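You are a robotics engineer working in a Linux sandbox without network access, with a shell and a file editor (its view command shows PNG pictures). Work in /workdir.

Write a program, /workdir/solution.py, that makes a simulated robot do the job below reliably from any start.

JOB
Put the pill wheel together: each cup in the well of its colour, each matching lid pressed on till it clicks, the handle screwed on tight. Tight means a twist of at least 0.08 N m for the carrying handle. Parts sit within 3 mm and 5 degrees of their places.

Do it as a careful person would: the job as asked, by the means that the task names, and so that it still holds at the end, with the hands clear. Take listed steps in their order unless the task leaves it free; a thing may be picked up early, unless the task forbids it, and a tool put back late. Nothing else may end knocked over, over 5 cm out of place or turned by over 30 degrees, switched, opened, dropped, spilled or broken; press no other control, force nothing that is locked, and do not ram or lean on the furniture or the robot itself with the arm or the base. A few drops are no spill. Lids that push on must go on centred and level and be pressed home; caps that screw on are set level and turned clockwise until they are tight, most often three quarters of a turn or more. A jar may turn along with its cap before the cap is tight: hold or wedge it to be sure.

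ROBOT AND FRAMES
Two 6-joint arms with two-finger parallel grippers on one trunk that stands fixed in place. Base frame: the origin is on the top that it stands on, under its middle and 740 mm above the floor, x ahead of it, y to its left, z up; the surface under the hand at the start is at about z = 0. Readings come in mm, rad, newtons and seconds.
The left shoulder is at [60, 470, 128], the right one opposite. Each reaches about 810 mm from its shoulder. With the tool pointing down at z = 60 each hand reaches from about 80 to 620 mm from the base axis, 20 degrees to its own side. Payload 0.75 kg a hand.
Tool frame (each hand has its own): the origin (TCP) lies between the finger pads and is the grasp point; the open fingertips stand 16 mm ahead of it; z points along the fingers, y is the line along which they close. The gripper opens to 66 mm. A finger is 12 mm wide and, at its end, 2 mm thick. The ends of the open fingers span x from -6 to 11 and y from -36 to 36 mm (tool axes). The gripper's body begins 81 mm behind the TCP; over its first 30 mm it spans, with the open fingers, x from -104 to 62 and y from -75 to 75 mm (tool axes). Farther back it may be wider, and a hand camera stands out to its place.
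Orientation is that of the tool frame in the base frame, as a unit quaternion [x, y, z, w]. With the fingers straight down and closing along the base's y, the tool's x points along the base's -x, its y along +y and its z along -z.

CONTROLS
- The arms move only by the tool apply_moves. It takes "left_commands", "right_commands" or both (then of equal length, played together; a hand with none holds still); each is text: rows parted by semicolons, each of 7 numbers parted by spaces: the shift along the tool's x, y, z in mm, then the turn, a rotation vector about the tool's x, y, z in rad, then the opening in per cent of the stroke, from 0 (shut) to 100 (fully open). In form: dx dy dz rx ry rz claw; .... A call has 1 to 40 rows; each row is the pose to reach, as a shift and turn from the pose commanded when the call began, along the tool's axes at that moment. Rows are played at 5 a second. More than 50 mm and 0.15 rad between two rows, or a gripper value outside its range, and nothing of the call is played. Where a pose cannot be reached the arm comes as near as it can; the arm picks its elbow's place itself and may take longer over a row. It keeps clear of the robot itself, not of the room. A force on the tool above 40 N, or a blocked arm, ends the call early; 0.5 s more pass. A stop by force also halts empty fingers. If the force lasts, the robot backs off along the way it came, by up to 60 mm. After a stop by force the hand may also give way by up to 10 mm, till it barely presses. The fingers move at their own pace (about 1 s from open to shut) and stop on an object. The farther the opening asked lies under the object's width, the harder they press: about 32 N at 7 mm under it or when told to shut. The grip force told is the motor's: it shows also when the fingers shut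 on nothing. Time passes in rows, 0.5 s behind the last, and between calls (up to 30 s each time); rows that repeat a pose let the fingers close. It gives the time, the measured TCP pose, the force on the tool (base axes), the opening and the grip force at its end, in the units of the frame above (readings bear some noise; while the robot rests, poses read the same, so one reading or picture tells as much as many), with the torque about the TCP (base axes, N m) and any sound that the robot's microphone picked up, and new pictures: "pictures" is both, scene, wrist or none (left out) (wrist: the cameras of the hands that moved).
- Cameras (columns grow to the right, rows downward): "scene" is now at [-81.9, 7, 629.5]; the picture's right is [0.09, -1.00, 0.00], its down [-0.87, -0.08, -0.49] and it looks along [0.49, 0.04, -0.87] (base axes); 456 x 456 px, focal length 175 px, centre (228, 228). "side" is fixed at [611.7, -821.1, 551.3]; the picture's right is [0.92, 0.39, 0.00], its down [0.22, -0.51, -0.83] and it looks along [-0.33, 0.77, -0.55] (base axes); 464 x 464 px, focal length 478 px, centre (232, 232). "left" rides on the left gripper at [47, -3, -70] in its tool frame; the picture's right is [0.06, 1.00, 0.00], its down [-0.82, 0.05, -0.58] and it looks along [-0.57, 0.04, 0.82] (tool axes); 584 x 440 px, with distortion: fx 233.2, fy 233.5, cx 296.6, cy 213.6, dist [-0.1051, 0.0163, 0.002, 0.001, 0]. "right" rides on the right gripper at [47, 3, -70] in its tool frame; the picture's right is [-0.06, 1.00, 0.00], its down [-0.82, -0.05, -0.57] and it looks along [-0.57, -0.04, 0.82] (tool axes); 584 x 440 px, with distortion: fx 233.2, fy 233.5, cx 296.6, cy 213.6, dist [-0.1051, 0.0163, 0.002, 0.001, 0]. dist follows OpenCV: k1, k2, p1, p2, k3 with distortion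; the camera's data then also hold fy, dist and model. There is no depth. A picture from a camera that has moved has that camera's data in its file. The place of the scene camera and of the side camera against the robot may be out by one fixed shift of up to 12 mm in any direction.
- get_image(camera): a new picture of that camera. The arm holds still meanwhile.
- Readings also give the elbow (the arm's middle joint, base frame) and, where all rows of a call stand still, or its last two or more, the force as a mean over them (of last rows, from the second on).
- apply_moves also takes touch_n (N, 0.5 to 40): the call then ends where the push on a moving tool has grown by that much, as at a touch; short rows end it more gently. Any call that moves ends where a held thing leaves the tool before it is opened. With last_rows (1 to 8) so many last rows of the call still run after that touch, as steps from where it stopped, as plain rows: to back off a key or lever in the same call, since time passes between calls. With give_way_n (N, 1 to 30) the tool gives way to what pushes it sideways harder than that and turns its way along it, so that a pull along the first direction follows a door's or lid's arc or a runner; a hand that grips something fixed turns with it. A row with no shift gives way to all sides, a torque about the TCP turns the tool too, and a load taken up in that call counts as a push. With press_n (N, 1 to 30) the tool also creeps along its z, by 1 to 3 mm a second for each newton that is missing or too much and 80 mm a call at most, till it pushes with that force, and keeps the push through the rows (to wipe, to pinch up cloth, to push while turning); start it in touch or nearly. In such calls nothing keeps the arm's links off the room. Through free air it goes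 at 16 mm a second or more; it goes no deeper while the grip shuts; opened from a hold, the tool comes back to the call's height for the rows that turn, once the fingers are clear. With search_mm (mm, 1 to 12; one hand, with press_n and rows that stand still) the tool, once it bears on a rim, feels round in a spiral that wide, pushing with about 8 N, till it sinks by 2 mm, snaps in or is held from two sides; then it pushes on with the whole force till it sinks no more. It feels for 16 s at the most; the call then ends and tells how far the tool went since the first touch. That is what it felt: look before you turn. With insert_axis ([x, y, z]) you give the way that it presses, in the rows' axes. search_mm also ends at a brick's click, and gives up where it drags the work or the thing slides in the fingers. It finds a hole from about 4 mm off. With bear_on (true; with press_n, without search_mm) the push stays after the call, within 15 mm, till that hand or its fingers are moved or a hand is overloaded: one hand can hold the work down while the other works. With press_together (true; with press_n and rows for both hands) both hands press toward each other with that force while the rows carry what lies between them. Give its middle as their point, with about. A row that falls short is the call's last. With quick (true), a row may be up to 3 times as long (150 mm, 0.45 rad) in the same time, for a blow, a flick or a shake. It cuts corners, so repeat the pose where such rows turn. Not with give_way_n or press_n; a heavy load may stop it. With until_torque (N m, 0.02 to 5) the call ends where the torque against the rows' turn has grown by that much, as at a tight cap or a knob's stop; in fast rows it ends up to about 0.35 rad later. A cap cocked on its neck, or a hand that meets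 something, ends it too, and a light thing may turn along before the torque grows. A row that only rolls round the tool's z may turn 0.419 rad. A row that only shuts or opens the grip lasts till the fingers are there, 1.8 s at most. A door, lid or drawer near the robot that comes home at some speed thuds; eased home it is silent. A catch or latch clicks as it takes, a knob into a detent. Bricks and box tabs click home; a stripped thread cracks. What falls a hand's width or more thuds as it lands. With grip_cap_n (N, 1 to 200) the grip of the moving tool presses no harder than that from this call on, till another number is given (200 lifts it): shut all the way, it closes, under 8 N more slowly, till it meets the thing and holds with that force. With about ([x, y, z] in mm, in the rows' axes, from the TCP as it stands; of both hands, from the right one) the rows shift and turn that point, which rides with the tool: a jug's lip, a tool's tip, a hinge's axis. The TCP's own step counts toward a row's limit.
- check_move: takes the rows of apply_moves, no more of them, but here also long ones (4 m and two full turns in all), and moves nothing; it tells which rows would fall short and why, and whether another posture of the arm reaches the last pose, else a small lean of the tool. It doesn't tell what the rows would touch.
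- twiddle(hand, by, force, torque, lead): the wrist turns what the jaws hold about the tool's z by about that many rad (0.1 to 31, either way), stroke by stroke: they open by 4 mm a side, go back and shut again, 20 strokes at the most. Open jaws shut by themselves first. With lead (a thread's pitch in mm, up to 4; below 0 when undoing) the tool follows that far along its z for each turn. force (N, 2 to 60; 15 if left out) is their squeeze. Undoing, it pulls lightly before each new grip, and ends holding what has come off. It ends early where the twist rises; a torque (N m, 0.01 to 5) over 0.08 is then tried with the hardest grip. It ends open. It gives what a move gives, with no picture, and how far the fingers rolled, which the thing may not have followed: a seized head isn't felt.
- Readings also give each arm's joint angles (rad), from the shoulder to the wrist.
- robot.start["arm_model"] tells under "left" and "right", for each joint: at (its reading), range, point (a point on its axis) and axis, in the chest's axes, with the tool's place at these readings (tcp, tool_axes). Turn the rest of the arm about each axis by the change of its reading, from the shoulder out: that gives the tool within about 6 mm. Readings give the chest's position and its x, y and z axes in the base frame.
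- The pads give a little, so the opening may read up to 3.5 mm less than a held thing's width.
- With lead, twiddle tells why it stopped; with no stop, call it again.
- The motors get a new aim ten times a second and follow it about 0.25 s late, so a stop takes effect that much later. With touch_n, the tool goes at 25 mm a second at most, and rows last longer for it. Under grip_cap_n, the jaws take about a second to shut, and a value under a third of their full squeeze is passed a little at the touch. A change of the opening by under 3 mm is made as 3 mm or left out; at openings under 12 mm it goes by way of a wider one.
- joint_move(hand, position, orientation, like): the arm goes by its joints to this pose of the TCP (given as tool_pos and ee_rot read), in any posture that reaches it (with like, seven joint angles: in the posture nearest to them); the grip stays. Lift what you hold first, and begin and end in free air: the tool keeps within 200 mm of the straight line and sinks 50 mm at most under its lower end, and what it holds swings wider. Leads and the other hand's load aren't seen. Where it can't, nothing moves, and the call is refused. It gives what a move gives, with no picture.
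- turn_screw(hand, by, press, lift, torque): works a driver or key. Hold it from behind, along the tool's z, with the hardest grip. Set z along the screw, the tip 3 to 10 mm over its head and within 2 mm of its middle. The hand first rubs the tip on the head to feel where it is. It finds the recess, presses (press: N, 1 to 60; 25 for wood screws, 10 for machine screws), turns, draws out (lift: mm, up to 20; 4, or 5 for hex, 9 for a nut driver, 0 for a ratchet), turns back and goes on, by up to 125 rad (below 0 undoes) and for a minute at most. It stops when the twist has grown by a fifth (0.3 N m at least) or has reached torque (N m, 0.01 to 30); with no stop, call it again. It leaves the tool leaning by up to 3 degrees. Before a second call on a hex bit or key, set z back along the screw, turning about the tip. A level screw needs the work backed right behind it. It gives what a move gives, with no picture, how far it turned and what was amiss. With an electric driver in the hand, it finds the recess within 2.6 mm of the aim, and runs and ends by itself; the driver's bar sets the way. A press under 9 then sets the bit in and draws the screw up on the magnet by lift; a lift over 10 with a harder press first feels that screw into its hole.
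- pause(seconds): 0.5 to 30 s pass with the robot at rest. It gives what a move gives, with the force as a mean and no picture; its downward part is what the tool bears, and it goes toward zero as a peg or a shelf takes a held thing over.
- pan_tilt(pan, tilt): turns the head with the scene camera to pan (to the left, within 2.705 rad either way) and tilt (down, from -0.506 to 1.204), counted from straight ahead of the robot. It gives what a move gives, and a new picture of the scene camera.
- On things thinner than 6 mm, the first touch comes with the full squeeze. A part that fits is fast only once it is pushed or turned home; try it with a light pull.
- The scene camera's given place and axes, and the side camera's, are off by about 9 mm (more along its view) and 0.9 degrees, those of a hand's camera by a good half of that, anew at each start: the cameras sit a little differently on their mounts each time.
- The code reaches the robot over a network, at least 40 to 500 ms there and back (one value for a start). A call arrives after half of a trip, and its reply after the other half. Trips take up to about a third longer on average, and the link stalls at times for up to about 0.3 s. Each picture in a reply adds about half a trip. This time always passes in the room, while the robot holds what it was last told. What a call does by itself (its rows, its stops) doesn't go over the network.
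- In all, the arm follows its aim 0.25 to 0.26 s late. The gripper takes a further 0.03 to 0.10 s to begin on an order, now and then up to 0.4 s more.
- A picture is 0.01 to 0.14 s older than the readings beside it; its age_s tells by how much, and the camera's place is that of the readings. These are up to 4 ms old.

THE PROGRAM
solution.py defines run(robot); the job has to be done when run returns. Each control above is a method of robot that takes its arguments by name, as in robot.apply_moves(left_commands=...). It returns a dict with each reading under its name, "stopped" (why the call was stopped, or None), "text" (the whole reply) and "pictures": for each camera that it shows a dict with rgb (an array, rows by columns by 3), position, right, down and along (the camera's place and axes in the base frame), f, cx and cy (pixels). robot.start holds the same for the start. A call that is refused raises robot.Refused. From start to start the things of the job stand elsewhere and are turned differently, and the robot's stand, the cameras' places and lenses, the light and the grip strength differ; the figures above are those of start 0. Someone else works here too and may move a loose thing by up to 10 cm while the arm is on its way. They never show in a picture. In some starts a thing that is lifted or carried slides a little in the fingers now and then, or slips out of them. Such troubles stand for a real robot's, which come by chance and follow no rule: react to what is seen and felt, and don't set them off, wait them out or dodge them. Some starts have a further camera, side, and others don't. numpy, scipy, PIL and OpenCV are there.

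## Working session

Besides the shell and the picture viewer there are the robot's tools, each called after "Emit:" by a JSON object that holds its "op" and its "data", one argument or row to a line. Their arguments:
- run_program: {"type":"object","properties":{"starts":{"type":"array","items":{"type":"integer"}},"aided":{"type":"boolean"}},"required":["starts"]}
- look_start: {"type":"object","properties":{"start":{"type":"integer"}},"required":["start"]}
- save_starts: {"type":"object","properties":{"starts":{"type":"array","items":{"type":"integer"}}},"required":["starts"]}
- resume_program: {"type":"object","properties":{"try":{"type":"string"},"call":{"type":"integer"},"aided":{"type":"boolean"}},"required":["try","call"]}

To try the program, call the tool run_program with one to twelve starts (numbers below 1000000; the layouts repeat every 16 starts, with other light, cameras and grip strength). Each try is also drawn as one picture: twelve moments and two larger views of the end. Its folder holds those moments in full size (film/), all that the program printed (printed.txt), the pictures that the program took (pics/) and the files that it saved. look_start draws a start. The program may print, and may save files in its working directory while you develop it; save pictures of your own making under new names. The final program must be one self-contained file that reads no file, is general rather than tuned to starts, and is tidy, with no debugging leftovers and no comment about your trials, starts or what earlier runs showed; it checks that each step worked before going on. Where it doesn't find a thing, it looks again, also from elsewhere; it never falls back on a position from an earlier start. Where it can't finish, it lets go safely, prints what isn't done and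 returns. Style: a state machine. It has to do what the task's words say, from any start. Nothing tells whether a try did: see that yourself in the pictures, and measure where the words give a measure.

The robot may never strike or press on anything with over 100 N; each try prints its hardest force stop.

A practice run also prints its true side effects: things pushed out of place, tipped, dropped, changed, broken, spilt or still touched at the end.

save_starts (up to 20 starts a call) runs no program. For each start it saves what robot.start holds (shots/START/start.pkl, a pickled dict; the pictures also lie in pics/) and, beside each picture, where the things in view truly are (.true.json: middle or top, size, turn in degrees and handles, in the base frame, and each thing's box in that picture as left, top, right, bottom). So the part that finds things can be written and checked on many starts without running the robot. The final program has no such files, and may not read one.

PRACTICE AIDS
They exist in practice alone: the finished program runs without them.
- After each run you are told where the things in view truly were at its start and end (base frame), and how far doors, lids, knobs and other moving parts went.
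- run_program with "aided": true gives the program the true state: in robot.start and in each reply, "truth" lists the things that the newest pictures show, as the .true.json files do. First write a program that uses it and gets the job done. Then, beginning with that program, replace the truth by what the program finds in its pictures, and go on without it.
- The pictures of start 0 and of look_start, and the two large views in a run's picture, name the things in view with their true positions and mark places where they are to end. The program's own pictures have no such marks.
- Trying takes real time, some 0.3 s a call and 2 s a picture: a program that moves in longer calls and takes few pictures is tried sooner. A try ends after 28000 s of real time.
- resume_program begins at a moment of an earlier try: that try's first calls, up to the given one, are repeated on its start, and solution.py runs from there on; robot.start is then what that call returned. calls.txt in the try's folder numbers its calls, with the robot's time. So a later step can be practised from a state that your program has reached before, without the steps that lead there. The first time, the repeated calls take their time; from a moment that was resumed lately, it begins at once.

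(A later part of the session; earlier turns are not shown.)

View /workdir/dev/m_scene_0.png

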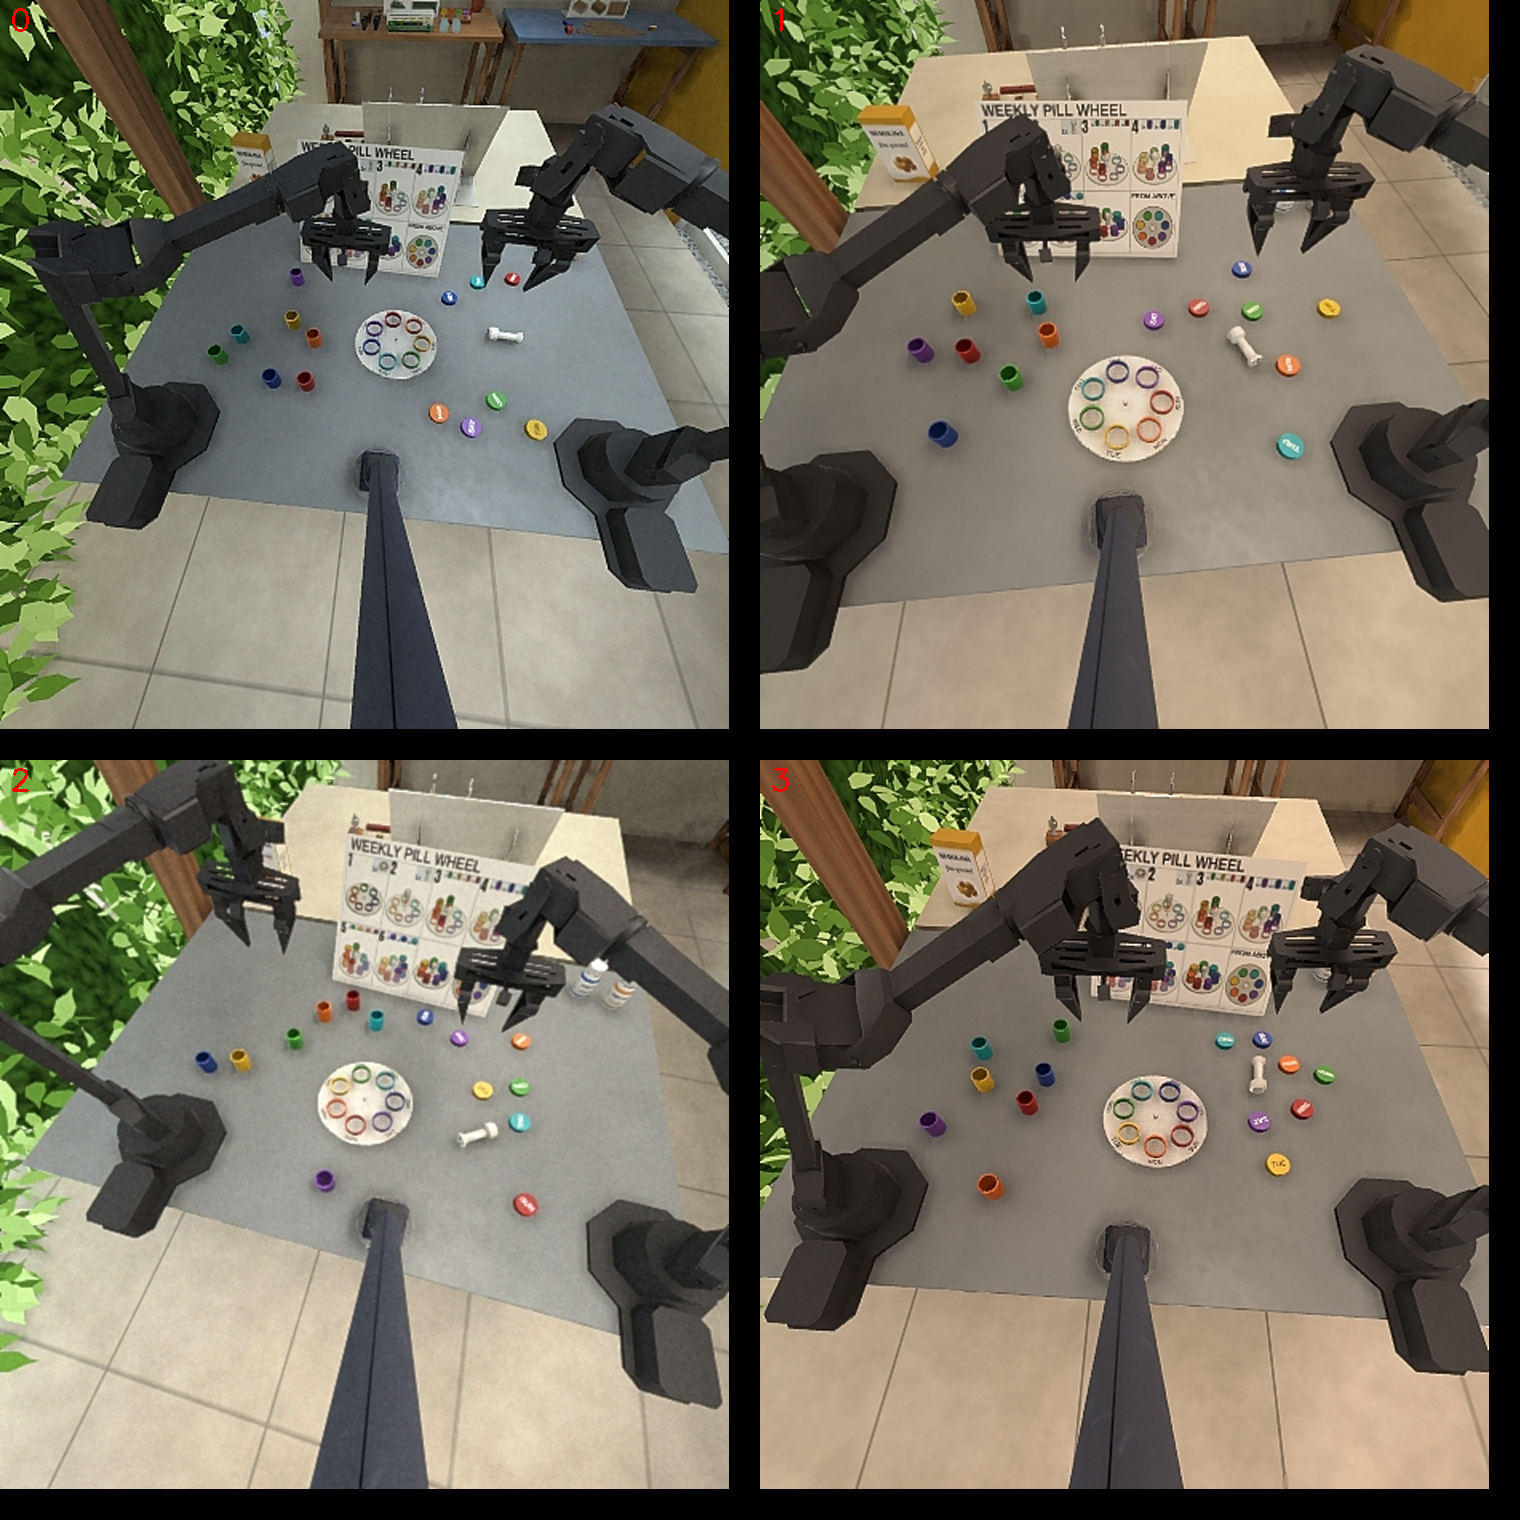

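View /workdir/dev/m_left_0.png

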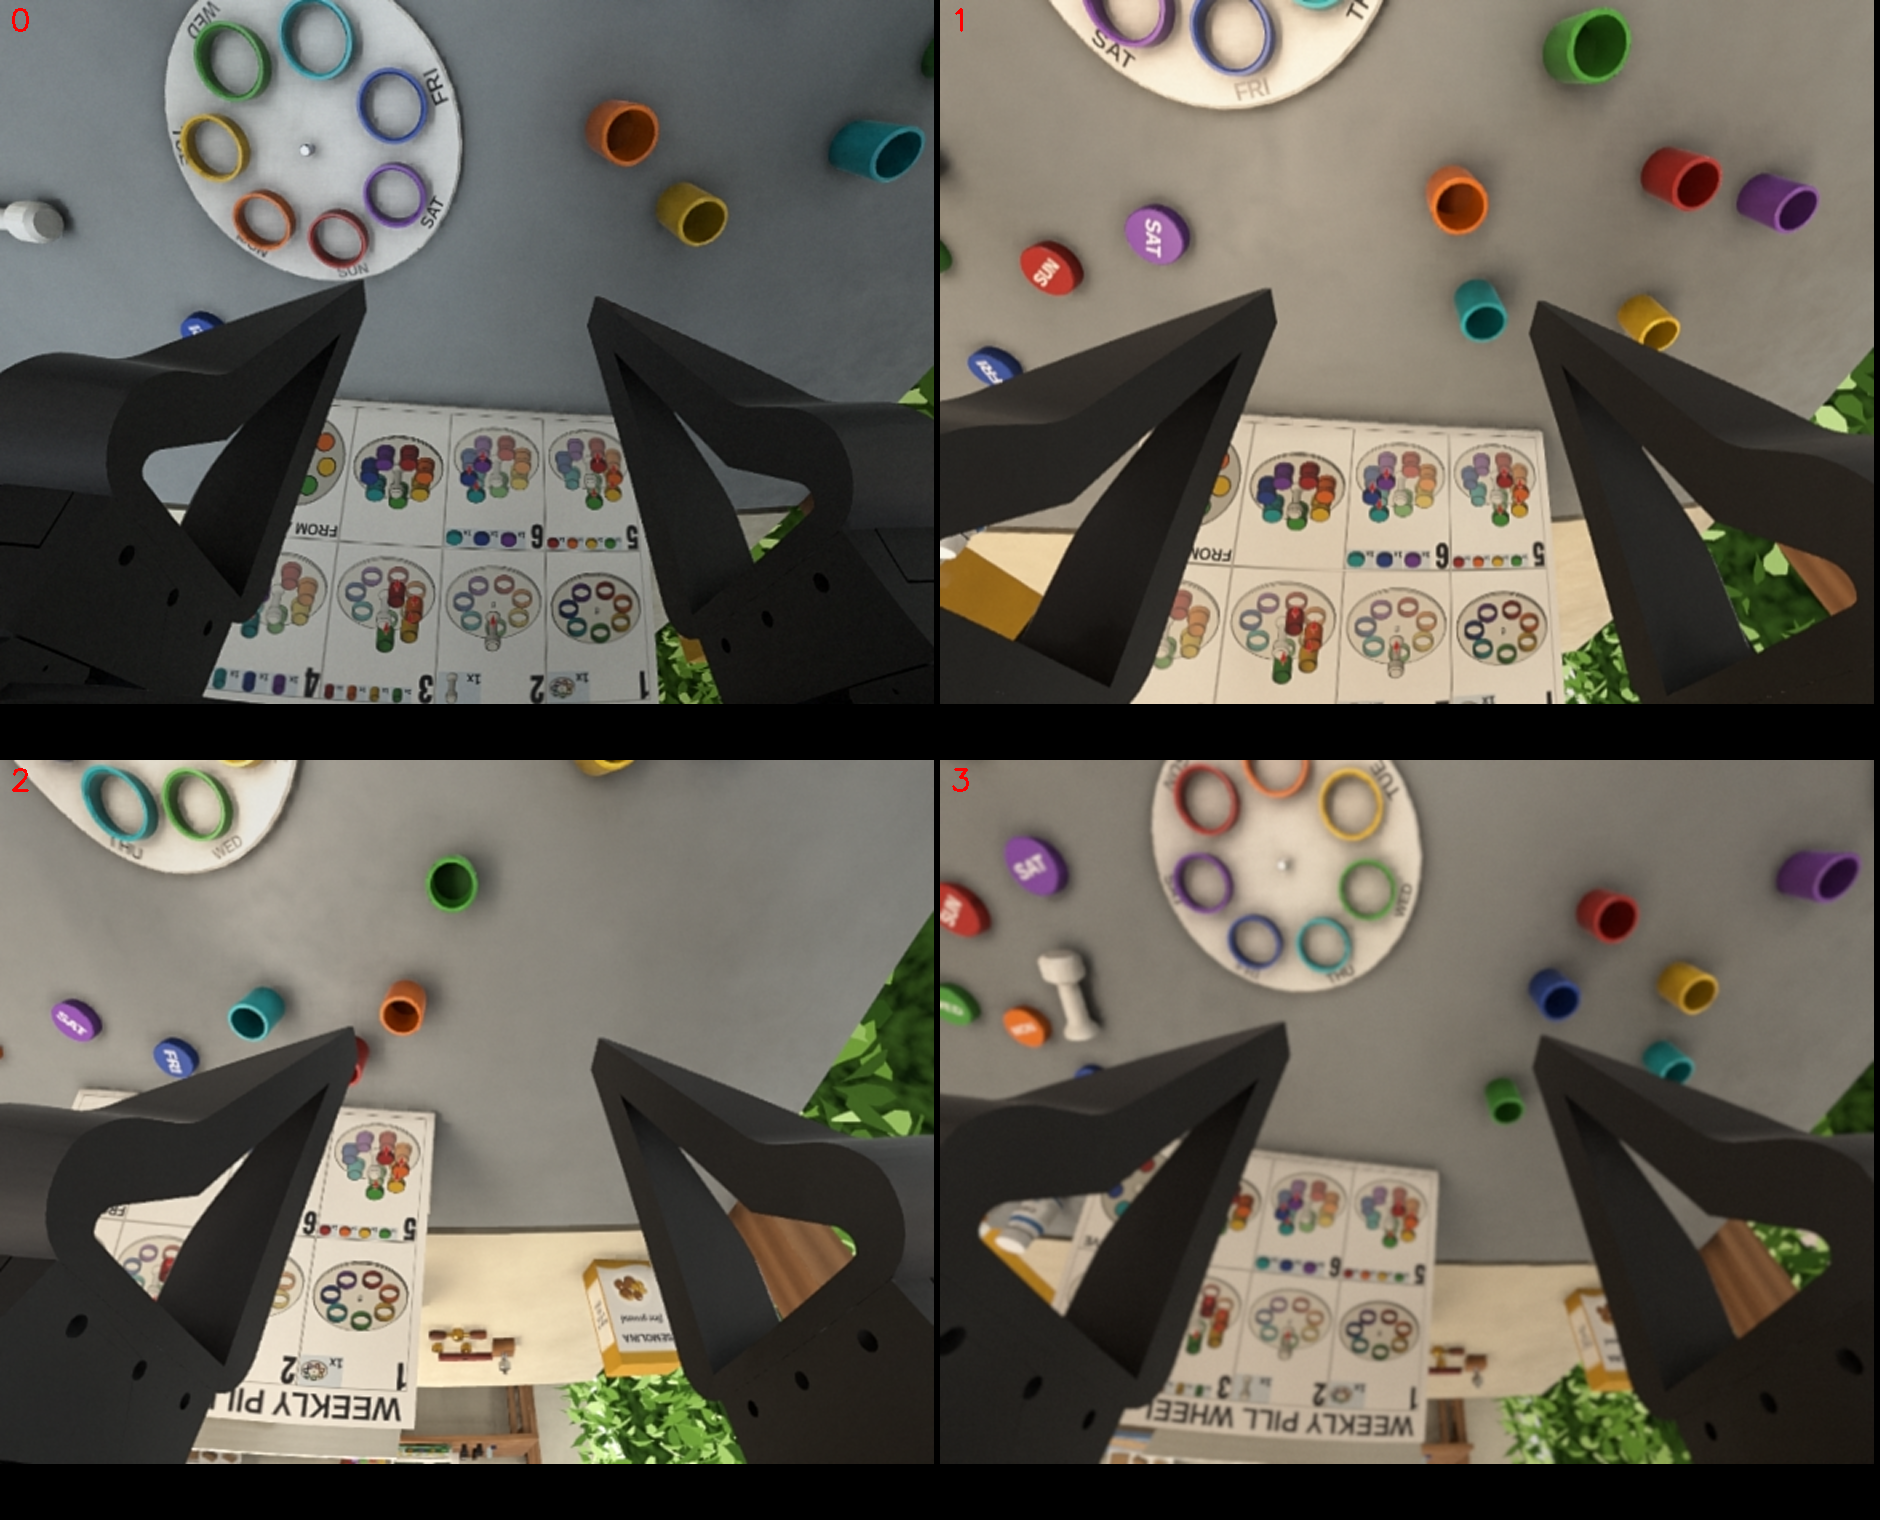

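View /workdir/dev/m_side_0.png

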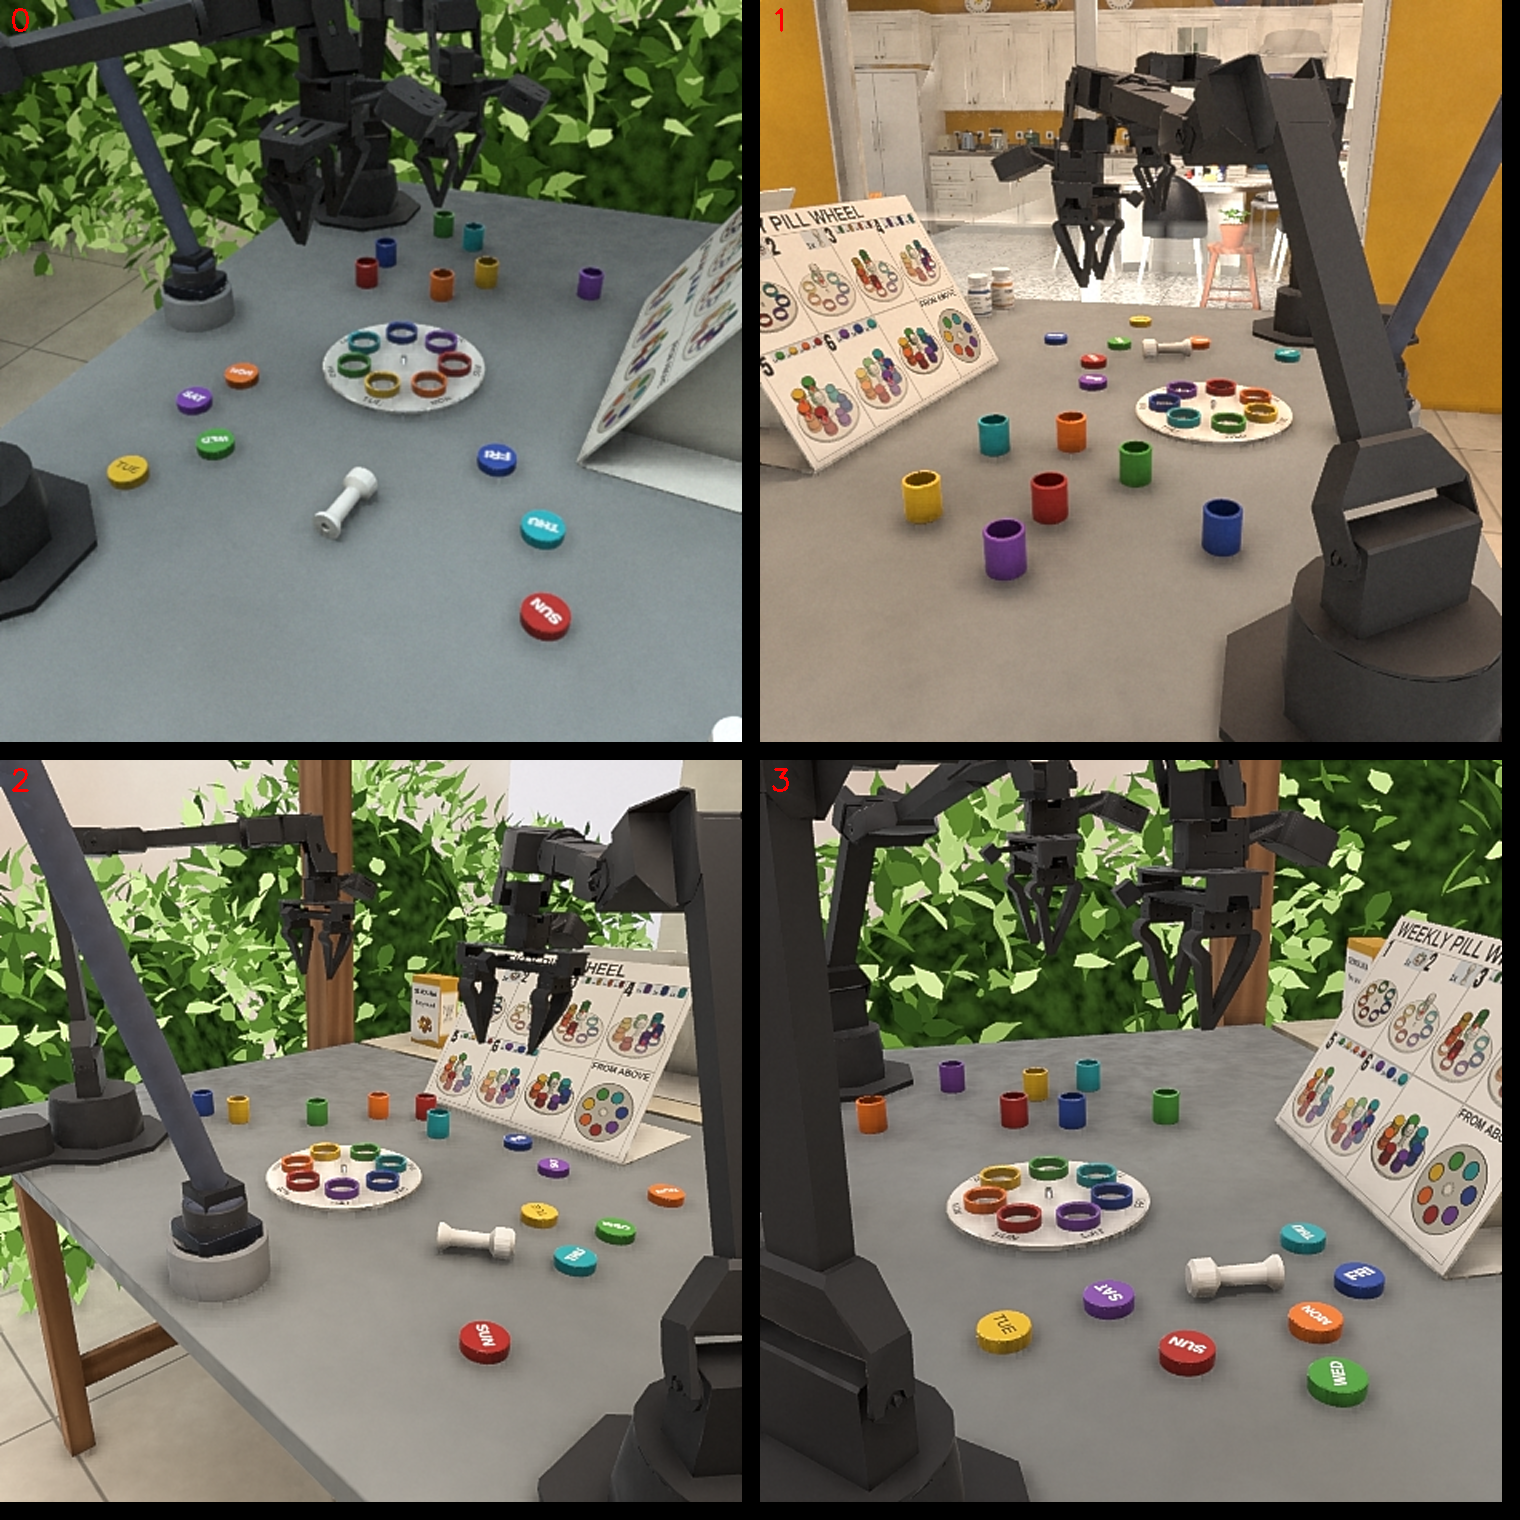

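```bash
cd /workdir && cat > solution.py <<'EOF'
import numpy as np, pickle, time
from scipy.spatial.transform import Rotation as Rot

LOG=[]
def rec(tag,r):
    LOG.append((tag,r))
    print('---',tag); print(r['text'])
    return r

def run(robot):
    s=robot.start
    print([k for k in s.keys()])
    print(dir(robot))
    print(s.get('truth'))
    def pose(r,h): return np.array(r[h+'_tool_pos']), Rot.from_quat(r[h+'_ee_rot'])
    cmd={h:pose(s,h) for h in ('left','right')}
    def go(h,p,R,claw=100,pics='wrist',hold=2,**kw):
        p0,R0=cmd[h]
        d=R0.inv().apply(np.array(p,float)-p0); rv=(R0.inv()*R).as_rotvec()
        n=int(max(1,np.ceil(np.linalg.norm(d)/30),np.ceil(np.linalg.norm(rv)/0.12)))
        rows=[list(d*(i+1)/n)+list(rv*(i+1)/n)+[claw] for i in range(n)]
        rows+= [rows[-1]]*hold
        txt=';'.join(' '.join('%.4f'%v for v in r) for r in rows)
        r=robot.apply_moves(**{h+'_commands':txt},pictures=pics,**kw)
        cmd[h]=(np.array(p,float),R)
        r['cmd']=(h,np.array(p,float),R.as_quat())
        return rec('go %s %s'%(h,np.round(p,1)),r)
    D=Rot.from_quat([0,1,0,0])
    def down(yaw,tilt=0): return Rot.from_euler('z',yaw,degrees=True)*D*Rot.from_euler('y',tilt,degrees=True)
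    go('right',[300,-330,200],down(0))
    go('left',[330,-21,160],down(0))
    go('left',[330,-21,100],down(0))
    go('left',[330,-21,60],down(0))
    go('left',[330,-21,100],down(-60))
    go('left',[330,-21,100],down(-120))
    go('left',[330,-21,100],down(30))
    go('left',[330,-21,100],down(0,30))
    go('left',[310,187,120],down(0))
    go('left',[310,187,70],down(0))
    go('left',[310,187,70],down(0),claw=60)
    go('left',[310,187,70],down(0),claw=0,hold=6)
    go('right',[366,-295,100],down(0))
    go('right',[366,-295,60],down(0))
    go('right',[366,-295,60],down(90),pics='both')
    go('right',[187,-256,60],down(60))
    rec('img',robot.get_image(camera='side'))
    rec('chk',robot.check_move(right_commands='0 0 -50 0 0 0 100; 700 0 0 0 0 0 100'))
    rec('pt',robot.pan_tilt(pan=0,tilt=1.0))
    pickle.dump(LOG,open('log.pkl','wb'))
EOF
```

```text
(no output)
```

Emit:
{"op": "run_program", "data": {
  "starts": [0],
  "aided": true
}}

```text
start 0: the program ran to its end; ended at 40 s after 19 calls; force stops 0; side effects: none; picture: runs/002_start0/film.png
truly, at the start (base frame, mm): pill wheel middle [326.0, -21.0, 11.0], turned 100.0 degrees; pill cup middle [188.0, 183.0, 20.0], turned -118.0 degrees; pill cup middle [310.0, 187.0, 20.0], turned -37.0 degrees; pill cup middle [361.0, 253.0, 20.0], turned 29.0 degrees; pill cup middle [239.0, 414.0, 20.0], turned 25.0 degrees; pill cup middle [303.0, 379.0, 20.0], turned 116.0 degrees; pill cup middle [188.0, 265.0, 20.0], turned -61.0 degrees; pill cup middle [516.0, 275.0, 20.0], turned -74.0 degrees; pill cup lid middle [579.0, -352.0, 7.0], turned 150.0 degrees; pill cup lid middle [144.0, -125.0, 7.0], turned -174.0 degrees; pill cup lid middle [127.0, -333.0, 7.0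], turned -3.0 degrees; pill cup lid middle [187.0, -256.0, 7.0], turned -150.0 degrees; pill cup lid middle [555.0, -250.0, 7.0], turned 178.0 degrees; pill cup lid middle [487.0, -164.0, 7.0], turned -168.0 degrees; pill cup lid middle [118.0, -194.0, 7.0], turned -10.0 degrees; carrying handle middle [366.0, -295.0, 16.0], turned -96.0 degrees
truly, at the end (base frame, mm): pill wheel middle [326.0, -21.0, 11.0], turned 100.0 degrees; pill cup middle [188.0, 183.0, 20.0], turned -118.0 degrees; pill cup middle [310.0, 187.0, 20.0], turned -37.0 degrees; pill cup middle [361.0, 253.0, 20.0], turned 29.0 degrees; pill cup middle [239.0, 414.0, 20.0], turned 25.0 degrees; pill cup middle [303.0, 379.0, 20.0], turned 116.0 degrees; pill cup middle [188.0, 265.0, 20.0], turned -61.0 degrees; pill cup middle [516.0, 275.0, 20.0], turned -74.0 degrees; pill cup lid middle [579.0, -352.0, 7.0], turned 150.0 degrees; pill cup lid middle [144.0, -125.0, 7.0], turned -174.0 degrees; pill cup lid middle [127.0, -333.0, 7.0], turned -3.0 degrees; pill cup lid middle [187.0, -256.0, 7.0], turned -150.0 degrees; pill cup lid middle [555.0, -250.0, 7.0], turned 178.0 degrees; pill cup lid middle [487.0, -164.0, 7.0], turned -168.0 degrees; pill cup lid middle [118.0, -194.0, 7.0], turned -10.0 degrees; carrying handle middle [366.0, -295.0, 16.0], turned -96.0 degrees
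ow: [101.1, 395.0, 421.8]
right_tool_pos: [367.0, -293.0, 63.6]
right_ee_rot: [-0.705, 0.71, 0.001, 0.006]
right_contact_force: [0.9, 0.6, 1.2]
right_mean force: [0.45, 0.51, 1.25]
right_torque: [-0.01, 0.04, -0.04]
right_gripper_width: 66.1
right_gripper_force: 0.0
right_joint angles: [0.52, 0.122, 0.0, 1.993, 0.005, 1.016, -1.047]
right_elbow: [142.9, -422.9, 419.3]
right joints allow a turn about the tool's z of: [4.014, -1.92]
chest position: [-0.0, 0.0, 128.0]
chest axes: [[1.0, 0.0, 0.0], [0.0, 1.0, 0.0], [0.0, 0.0, 1.0]]
head pan, tilt: [0.089, 1.054]
--- go right [ 187 -256   60]
t: 38.5
left_tool_pos: [269.5, 180.7, 78.4]
left_ee_rot: [-0.113, 0.986, 0.022, 0.117]
left_contact_force: [-0.3, -0.5, 1.9]
left_mean force: [0.09, -0.56, 1.64]
left_torque: [0.13, 0.04, 0.01]
left_gripper_width: 0.0
left_gripper_force: 24.6
left_joint angles: [1.073, 0.086, 0.0, 2.007, -0.274, 1.019, 1.442]
left_elbow: [101.1, 395.0, 421.8]
right_tool_pos: [189.6, -254.8, 59.8]
right_ee_rot: [-0.501, 0.866, -0.004, -0.004]
right_contact_force: [1.7, 2.7, -0.8]
right_mean force: [1.87, 2.9, -0.28]
right_torque: [0.0, 0.07, 0.01]
right_gripper_width: 66.1
right_gripper_force: 0.0
right_joint angles: [1.031, -0.166, 0.0, 2.356, -0.003, 0.962, -0.016]
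right_elbow: [65.0, -462.1, 433.9]
right joints allow a turn about the tool's z of: [2.967, -2.967]
chest position: [-0.0, 0.0, 128.0]
chest axes: [[1.0, 0.0, 0.0], [0.0, 1.0, 0.0], [0.0, 0.0, 1.0]]
head pan, tilt: [0.089, 1.054]
--- img
taken
--- chk
right hand would fall short: row 2 (row 2: the arm would meet the robot's body; short by 559.0 mm and 0.0 rad; no clear posture reaches the last pose from here; it does with the tool turned by [-0.14, -0.227, 0.0] rad about the base axes)
--- pt
t: 40.0
left_tool_pos: [269.5, 180.7, 78.4]
left_ee_rot: [-0.113, 0.986, 0.022, 0.117]
left_contact_force: [-0.4, -1.0, 2.3]
left_torque: [0.1, -0.01, 0.01]
left_gripper_width: 0.0
left_gripper_force: 25.7
left_joint angles: [1.073, 0.086, 0.0, 2.007, -0.274, 1.019, 1.442]
left_elbow: [101.1, 395.0, 421.8]
right_tool_pos: [189.6, -254.8, 59.8]
right_ee_rot: [-0.501, 0.866, -0.004, -0.004]
right_contact_force: [2.1, 2.4, -0.7]
right_torque: [-0.03, 0.06, 0.01]
right_gripper_width: 66.1
right_gripper_force: 0.1
right_joint angles: [1.031, -0.166, 0.0, 2.356, -0.003, 0.962, -0.016]
right_elbow: [65.0, -462.1, 433.9]
chest position: [-0.0, 0.0, 128.0]
chest axes: [[1.0, 0.0, 0.0], [0.0, 1.0, 0.0], [0.0, 0.0, 1.0]]
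head pan, tilt: [0.002, 1.0]
```

```bash
cd /workdir && ls -R runs | head -80; cat runs/002_start0/calls.txt | cut -c1-200; head -c 3000 runs/002_start0/printed.txt; python3 -c "
import pickle, numpy as np
from scipy.spatial.transform import Rotation as Rot
L=pickle.load(open('runs/002_start0/log.pkl','rb'))
for tag,r in L:
    if 'cmd' in r:
        h,p,q=r['cmd']
        print(tag,r['t'],np.round(np.array(r[h+'_tool_pos'])-p,1),np.round((Rot.from_quat(r[h+'_ee_rot'])*Rot.from_quat(q).inv()).as_rotvec(degrees=True),1),r['stopped'],r[h+'_gripper_width'],r[h+'_contact_force'],r[h+'_joint angles'])
    else: print(tag,list(r.keys()))
print(L[1][1].keys())
print(L[7][1]['text'])
"
```

```text
runs:
002_start0

runs/002_start0:
calls.txt
film
film.png
log.pkl
pics
printed.txt
solution.py

runs/002_start0/film:
00_0s.png
01_6s.png
02_6s.png
03_13s.png
04_19s.png
05_24s.png
06_24s.png
07_31s.png
08_36s.png
09_40s.png
10_40s.png
11_40s.png

runs/002_start0/pics:
000_left.json
000_left.png
000_right.json
000_right.png
000_scene.json
000_scene.png
000_side.json
000_side.png
001_right.json
001_right.png
002_left.json
002_left.png
003_left.json
003_left.png
005_left.json
005_left.png
006_left.json
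006_left.png
007_left.json
007_left.png
009_left.json
009_left.png
011_left.json
011_left.png
012_left.json
012_left.png
013_left.json
013_left.png
015_left.json
015_left.png
016_left.json
016_left.png
017_right.json
017_right.png
019_right.json
019_right.png
020_right.json
020_right.png
020_scene.json
020_scene.png
021_right.json
021_right.png
022_side.json
022_side.png
024_scene.json
024_scene.png
1 2.2 s apply_moves
2 4.3 s apply_moves
3 5.9 s apply_moves
4 7.4 s apply_moves
5 10.3 s apply_moves
6 13.1 s apply_moves
7 18.6 s apply_moves
8 20.2 s apply_moves
9 22.9 s apply_moves
10 24.3 s apply_moves
11 26.0 s apply_moves
12 28.6 s apply_moves
13 30.7 s apply_moves
14 32.2 s apply_moves
15 36.0 s apply_moves
16 38.5 s apply_moves
17 38.7 s get_image
18 38.9 s check_move
19 40.0 s pan_tilt
['stopped', 'text', 't', 'left_tool_pos', 'left_ee_rot', 'left_contact_force', 'left_torque', 'left_gripper_width', 'left_gripper_force', 'left_joint angles', 'left_elbow', 'right_tool_pos', 'right_ee_rot', 'right_contact_force', 'right_torque', 'right_gripper_width', 'right_gripper_force', 'right_joint angles', 'right_elbow', 'chest position', 'chest axes', 'head pan, tilt', 'truth', 'pictures', 'arm_model']
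['Refused', '__class__', '__copy__', '__deepcopy__', '__delattr__', '__dict__', '__dir__', '__doc__', '__eq__', '__firstlineno__', '__format__', '__ge__', '__getattr__', '__getattribute__', '__getstate__', '__gt__', '__hash__', '__init__', '__init_subclass__', '__le__', '__lt__', '__module__', '__ne__', '__new__', '__reduce__', '__reduce_ex__', '__repr__', '__setattr__', '__sizeof__', '__static_attributes__', '__str__', '__subclasshook__', '__weakref__', '_answer', '_n', 'start']
[{'name': 'pill wheel', 'centre': [326.0, -21.0, 11.0], 'size': [210.0, 210.0, 21.0], 'yaw': 100.0, 'tilt': 0, 'foot_top_z': [0.0, 21.0]}, {'name': 'pill cup', 'centre': [188.0, 183.0, 20.0], 'size': [36.0, 36.0, 40.0], 'yaw': -118.0, 'tilt': 0, 'foot_top_z': [0.0, 40.0]}, {'name': 'pill cup', 'centre': [310.0, 187.0, 20.0], 'size': [36.0, 36.0, 40.0], 'yaw': -37.0, 'tilt': 0, 'foot_top_z': [0.0, 40.0]}, {'name': 'pill cup', 'centre': [361.0, 253.0, 20.0], 'size': [36.0, 36.0, 40.0], 'yaw': 29.0, 'tilt': 0, 'foot_top_z': [0.0, 40.0]}, {'name': 'pill cup', 'centre': [239.0, 414.0, 20.0], 'size': [36.0, 36.0, 40.0], 'yaw': 25.0, 'tilt': 0, 'foot_top_z': [0.0, 40.0]}, {'name': 'pill cup', 'centre': [303.0, 379.0, 20.0], 'size': [36.0, 36.0, 40.0], 'yaw': 116.0, 'tilt': 0, 'foot_top_z': [0.0, 40.0]}, {'name': 'pill cup', 'centre': [188.0, 265.0, 20.0], 'size': [36.0, 36.0, 40.0], 'yaw': -61.0, 'tilt': 0, 'foot_top_z': [0.0, 40.0]}, {'name': 'pill cup', 'centre': [516.0, 275.0, 20.0], 'size': [36.0, 36.0, 40.0], 'yaw': -74.0, 'tilt': 0, 'foot_top_z': [0.0, 40.0]}, {'name': 'pill cup lid', 'centre': [579.0, -352.0, 7.0], 'size': [42.0, 42.0, 13.0], 'yaw': 150.0, 'tilt': 0, 'foot_top_z': [0.0, 13.0]}, {'name': 'pill cup lid', 'centre': [144.0, -125.0, 7.0], 'size': [42.0, 42.0, 13.0], 'yaw': -174.0, 'tilt':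 0, 'foot_top_z': [0.0, 13.0]}, {'name': 'pill cup lid', 'centre': [127.0, -333.0, 7.0], 'size': [42.0, 42.0, 13.0], 'yaw': -3.0, 'tilt': 0, 'foot_top_z': [0.0, 13.0]}, {'name': 'pill cup lid', 'centre': [187.0, -256.0, 7.0], 'size': [42.0, 42.0, 13.0], 'yaw': -150.0, 'tilt': 0, 'foot_top_z': [0.0, 13.0]}, {'name': 'pill cup lid', 'centre': [555.0, -250.0, 7.0], 'size': [42.0, 42.0, 13.0], 'yaw': 178.0, 'tilt': 0, 'foot_top_z': [0.0, 13.0]}, {'name': 'pill cup lid', 'centre': [487.0, -164.0, 7.0], 'size': [42.0, 42.0, 13.0], 'yaw': -168.0, 'tilt': 0, 'foot_top_z': [0.0, 13.0]}, {'name': 'pill cup lid', 'centre': [118.0, -194.0, 7.0], 'size': [42.0, 42.0, 13.0], 'yaw': -10.0, 'tilt': 0, 'foot_top_z': [0.0, 13.0]}, {'name': 'carrying handle', 'centre': [366.0, -295.0, 16.0go right [ 300 -330  200] 2.2 [ 0.5  1.5 -1.6] [-0.2  0.6 -0.2] None 66.1 [2.3, 2.4, 2.2] [0.531, -0.25, 0.0, 1.937, 0.002, 1.466, 0.532]
go left [330 -21 160] 4.3 [1.3 2.1 4.4] [-0.3 -0.2  0. ] None 66.1 [-1.2, 2.8, -0.5] [1.065, 0.944, 0.0, 0.258, 0.0, 1.934, 1.063]
go left [330 -21 100] 5.9 [  1.2   1.7 -18.4] [1.9 1.  0. ] None 66.1 [4.7, -8.4, 0.5] [1.065, 0.867, 0.0, 0.688, 0.0, 1.625, 1.065]
go left [330 -21  60] 7.4 [  1.1   1.2 -12.5] [1.3 0.7 0. ] None 66.1 [4.0, -6.5, 0.3] [1.066, 0.862, 0.0, 0.812, 0.0, 1.494, 1.065]
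go left [330 -21 100] 10.3 [ -0.3   1.6 -17.1] [1.6 0.8 0.3] None 66.1 [-0.1, 1.3, -2.2] [1.068, 0.855, 0.0, 0.707, -0.002, 1.613, 0.024]
go left [330 -21 100] 13.1 [  0.    2.1 -17.8] [1.8 0.8 0.5] None 66.1 [1.6, -2.8, -0.7] [1.068, 0.853, 0.0, 0.714, -0.005, 1.607, -1.019]
go left [330 -21 100] 18.6 [  0.3   0.9 -14.1] [ 1.5  0.5 -0.1] None 66.1 [3.0, -5.5, 0.0] [1.068, 0.853, 0.0, 0.702, -0.005, 1.614, 1.59]
go left [330 -21 100] 20.2 [-0.5  1.4  3.9] [  3.2 -13.4  13.2] None 66.1 [-2.4, 3.6, -1.1] [0.976, 1.044, 0.0, 0.3, 0.276, 1.916, 1.293]
go left [310 187 120] 22.9 [-51.5  -9.6  -4. ] [  4.4 -12.8  12.9] None 66.1 [2.3, -4.6, 0.3] [1.107, 0.044, 0.0, 1.92, -0.255, 1.185, 1.429]
go left [310 187  70] 24.3 [-40.4  -6.3   9.5] [  2.5 -13.6  12.9] None 66.1 [-0.1, -0.2, 1.0] [1.075, 0.082, 0.0, 2.007, -0.276, 1.023, 1.44]
go left [310 187  70] 26.0 [-40.6  -6.1   8.5] [  2.6 -13.6  13. ] None 39.9 [-0.2, 1.1, 1.3] [1.075, 0.086, 0.0, 2.007, -0.276, 1.023, 1.443]
go left [310 187  70] 28.6 [-40.5  -6.3   8.4] [  2.5 -13.5  13. ] None 0.0 [-0.8, 0.1, 2.0] [1.073, 0.086, 0.0, 2.007, -0.274, 1.019, 1.442]
go right [ 366 -295  100] 30.7 [-2.8 -1.   2.1] [ 0.1  0.2 -0.2] None 66.1 [-2.9, -1.4, -0.3] [0.52, 0.056, 0.0, 1.936, 0.003, 1.154, 0.52]
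go right [ 366 -295   60] 32.2 [1.6 1.6 5.4] [ 0.5 -0.5 -0.2] None 66.1 [1.0, 0.7, 2.1] [0.52, 0.119, 0.0, 1.988, 0.003, 1.023, 0.52]
go right [ 366 -295   60] 36.0 [1.  2.  3.6] [ 0.6 -0.4 -0.4] None 66.1 [0.9, 0.6, 1.2] [0.52, 0.122, 0.0, 1.993, 0.005, 1.016, -1.047]
go right [ 187 -256   60] 38.5 [ 2.6  1.2 -0.2] [-0.6  0.2  0.1] None 66.1 [1.7, 2.7, -0.8] [1.031, -0.166, 0.0, 2.356, -0.003, 0.962, -0.016]
img ['stopped', 'text', 'taken', 'truth', 'pictures']
chk ['stopped', 'text', 'right hand would fall short', 'truth', 'pictures']
pt ['stopped', 'text', 't', 'left_tool_pos', 'left_ee_rot', 'left_contact_force', 'left_torque', 'left_gripper_width', 'left_gripper_force', 'left_joint angles', 'left_elbow', 'right_tool_pos', 'right_ee_rot', 'right_contact_force', 'right_torque', 'right_gripper_width', 'right_gripper_force', 'right_joint angles', 'right_elbow', 'chest position', 'chest axes', 'head pan, tilt', 'truth', 'pictures']
dict_keys(['stopped', 'text', 't', 'left_tool_pos', 'left_ee_rot', 'left_contact_force', 'left_mean force', 'left_torque', 'left_gripper_width', 'left_gripper_force', 'left_joint angles', 'left_elbow', 'right_tool_pos', 'right_ee_rot', 'right_contact_force', 'right_mean force', 'right_torque', 'right_gripper_width', 'right_gripper_force', 'right_joint angles', 'right_elbow', "left joints allow a turn about the tool's z of", 'chest position', 'chest axes', 'head pan, tilt', 'truth', 'pictures', 'cmd'])
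t: 20.2
left_tool_pos: [329.5, -19.6, 103.9]
left_ee_rot: [-0.118, 0.983, -0.003, -0.143]
left_contact_force: [-2.4, 3.6, -1.1]
left_torque: [-0.08, -0.08, 0.02]
left_gripper_width: 66.1
left_gripper_force: 0.1
left_joint angles: [0.976, 1.044, 0.0, 0.3, 0.276, 1.916, 1.293]
left_elbow: [221.9, 230.0, 228.0]
left hand out of reach, approached as far as the arm can: row 5 (row 5: the arm is stretched; short by 2.0 mm and 0.122 rad)
right_tool_pos: [300.5, -328.6, 198.4]
right_ee_rot: [0.002, 1.0, -0.002, -0.005]
right_contact_force: [2.9, 2.4, 1.6]
right_torque: [-0.04, 0.1, 0.01]
right_gripper_width: 66.1
right_gripper_force: 0.1
right_joint angles: [0.529, -0.25, 0.0, 1.939, 0.003, 1.466, 0.532]
right_elbow: [46.0, -478.2, 433.2]
left joints allow a turn about the tool's z of: [4.363, -1.745]
chest position: [-0.0, 0.0, 128.0]
chest axes: [[1.0, 0.0, 0.0], [0.0, 1.0, 0.0], [0.0, 0.0, 1.0]]
head pan, tilt: [0.089, 1.054]
```

```bash
cd /workdir && cat > dev/mont.py <<'EOF'
import sys, cv2, numpy as np, os
def mont(ims,out,cols=2,scale=1.0,labels=None):
    ims=[cv2.resize(i,None,fx=scale,fy=scale,interpolation=cv2.INTER_CUBIC) if scale!=1 else i.copy() for i in ims]
    H=max(i.shape[0] for i in ims); W=max(i.shape[1] for i in ims)
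    rows=(len(ims)+cols-1)//cols
    C=np.zeros((rows*H,cols*W,3),np.uint8)
    for k,i in enumerate(ims):
        if labels: cv2.putText(i,str(labels[k]),(4,16),0,0.55,(0,0,0),3); cv2.putText(i,str(labels[k]),(4,16),0,0.55,(0,255,255),1)
        C[(k//cols)*H:(k//cols)*H+i.shape[0],(k%cols)*W:(k%cols)*W+i.shape[1]]=i
    cv2.imwrite(out,C)
if __name__=='__main__':
    out,cols,scale=sys.argv[1],int(sys.argv[2]),float(sys.argv[3])
    fs=sys.argv[4:]
    mont([cv2.imread(f) for f in fs],out,cols,scale,[os.path.basename(f) for f in fs])
EOF
cd runs/002_start0/pics && python3 /workdir/dev/mont.py /workdir/dev/a.png 3 1.1 003_left.png 005_left.png 006_left.png 007_left.png 013_left.png 016_left.png 019_right.png 020_right.png 021_right.png
```

```text
(no output)
```

View /workdir/dev/a.png

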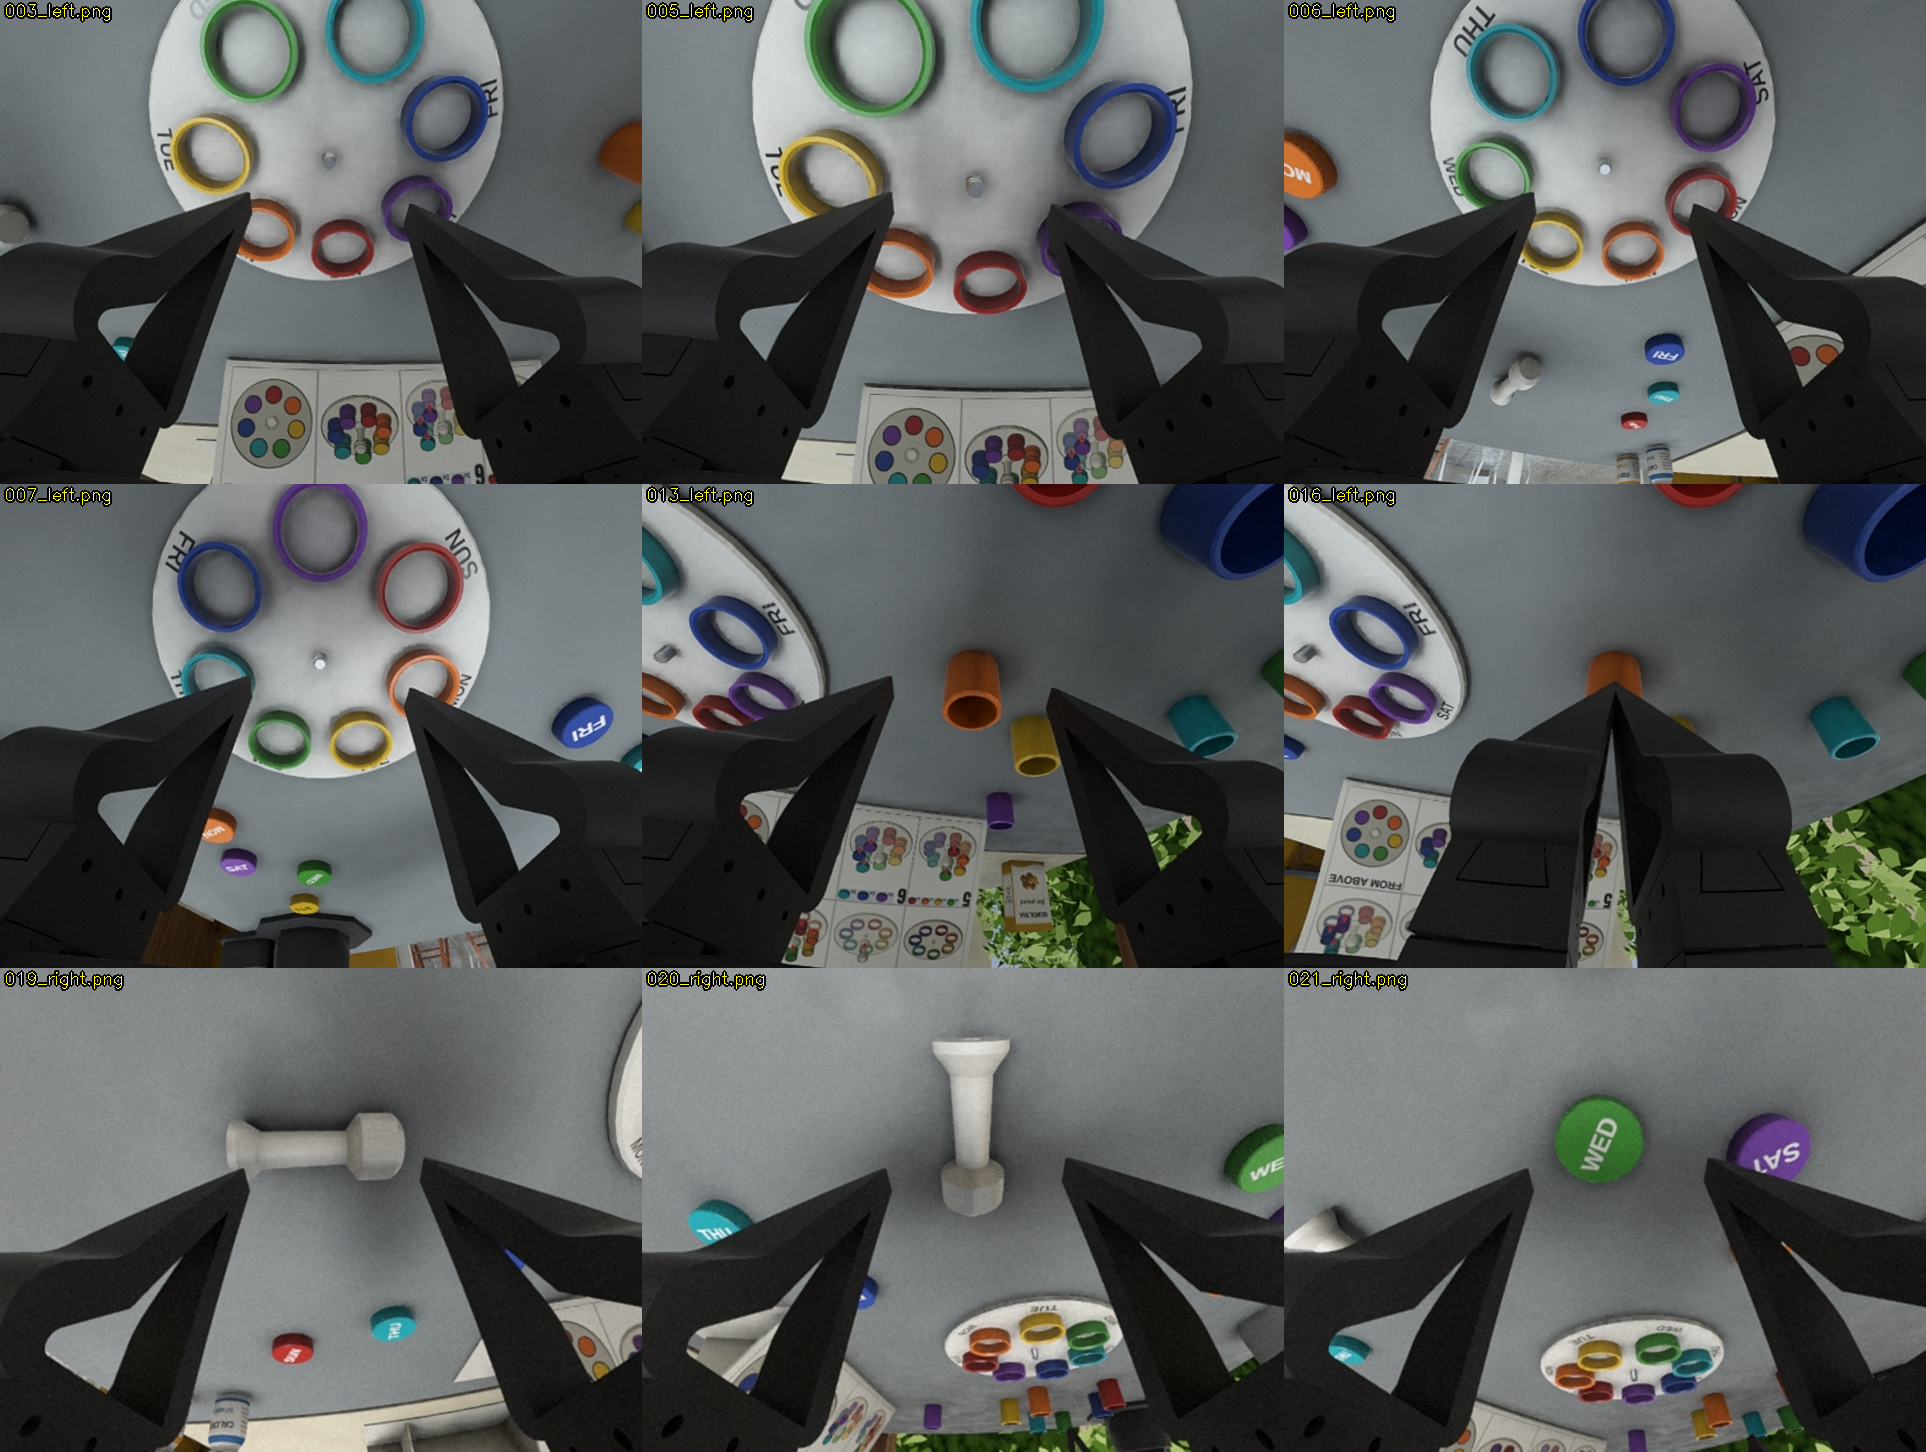

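```bash
cd /workdir && python3 -c "
import cv2, sys
sys.path.insert(0,'dev')
from mont import mont
P='runs/002_start0/pics/'
a=cv2.imread(P+'005_left.png')[0:200,90:340]
b=cv2.imread(P+'020_right.png')[40:240,175:425]
c=cv2.imread(P+'019_right.png')[60:260,165:415]
d=cv2.imread(P+'013_left.png')[90:290,0:250]
mont([cv2.resize(i,None,fx=3.5,fy=3.5,interpolation=cv2.INTER_NEAREST) for i in (a,b,c,d)],'dev/a.png',2)
"
```

```text
(no output)
```

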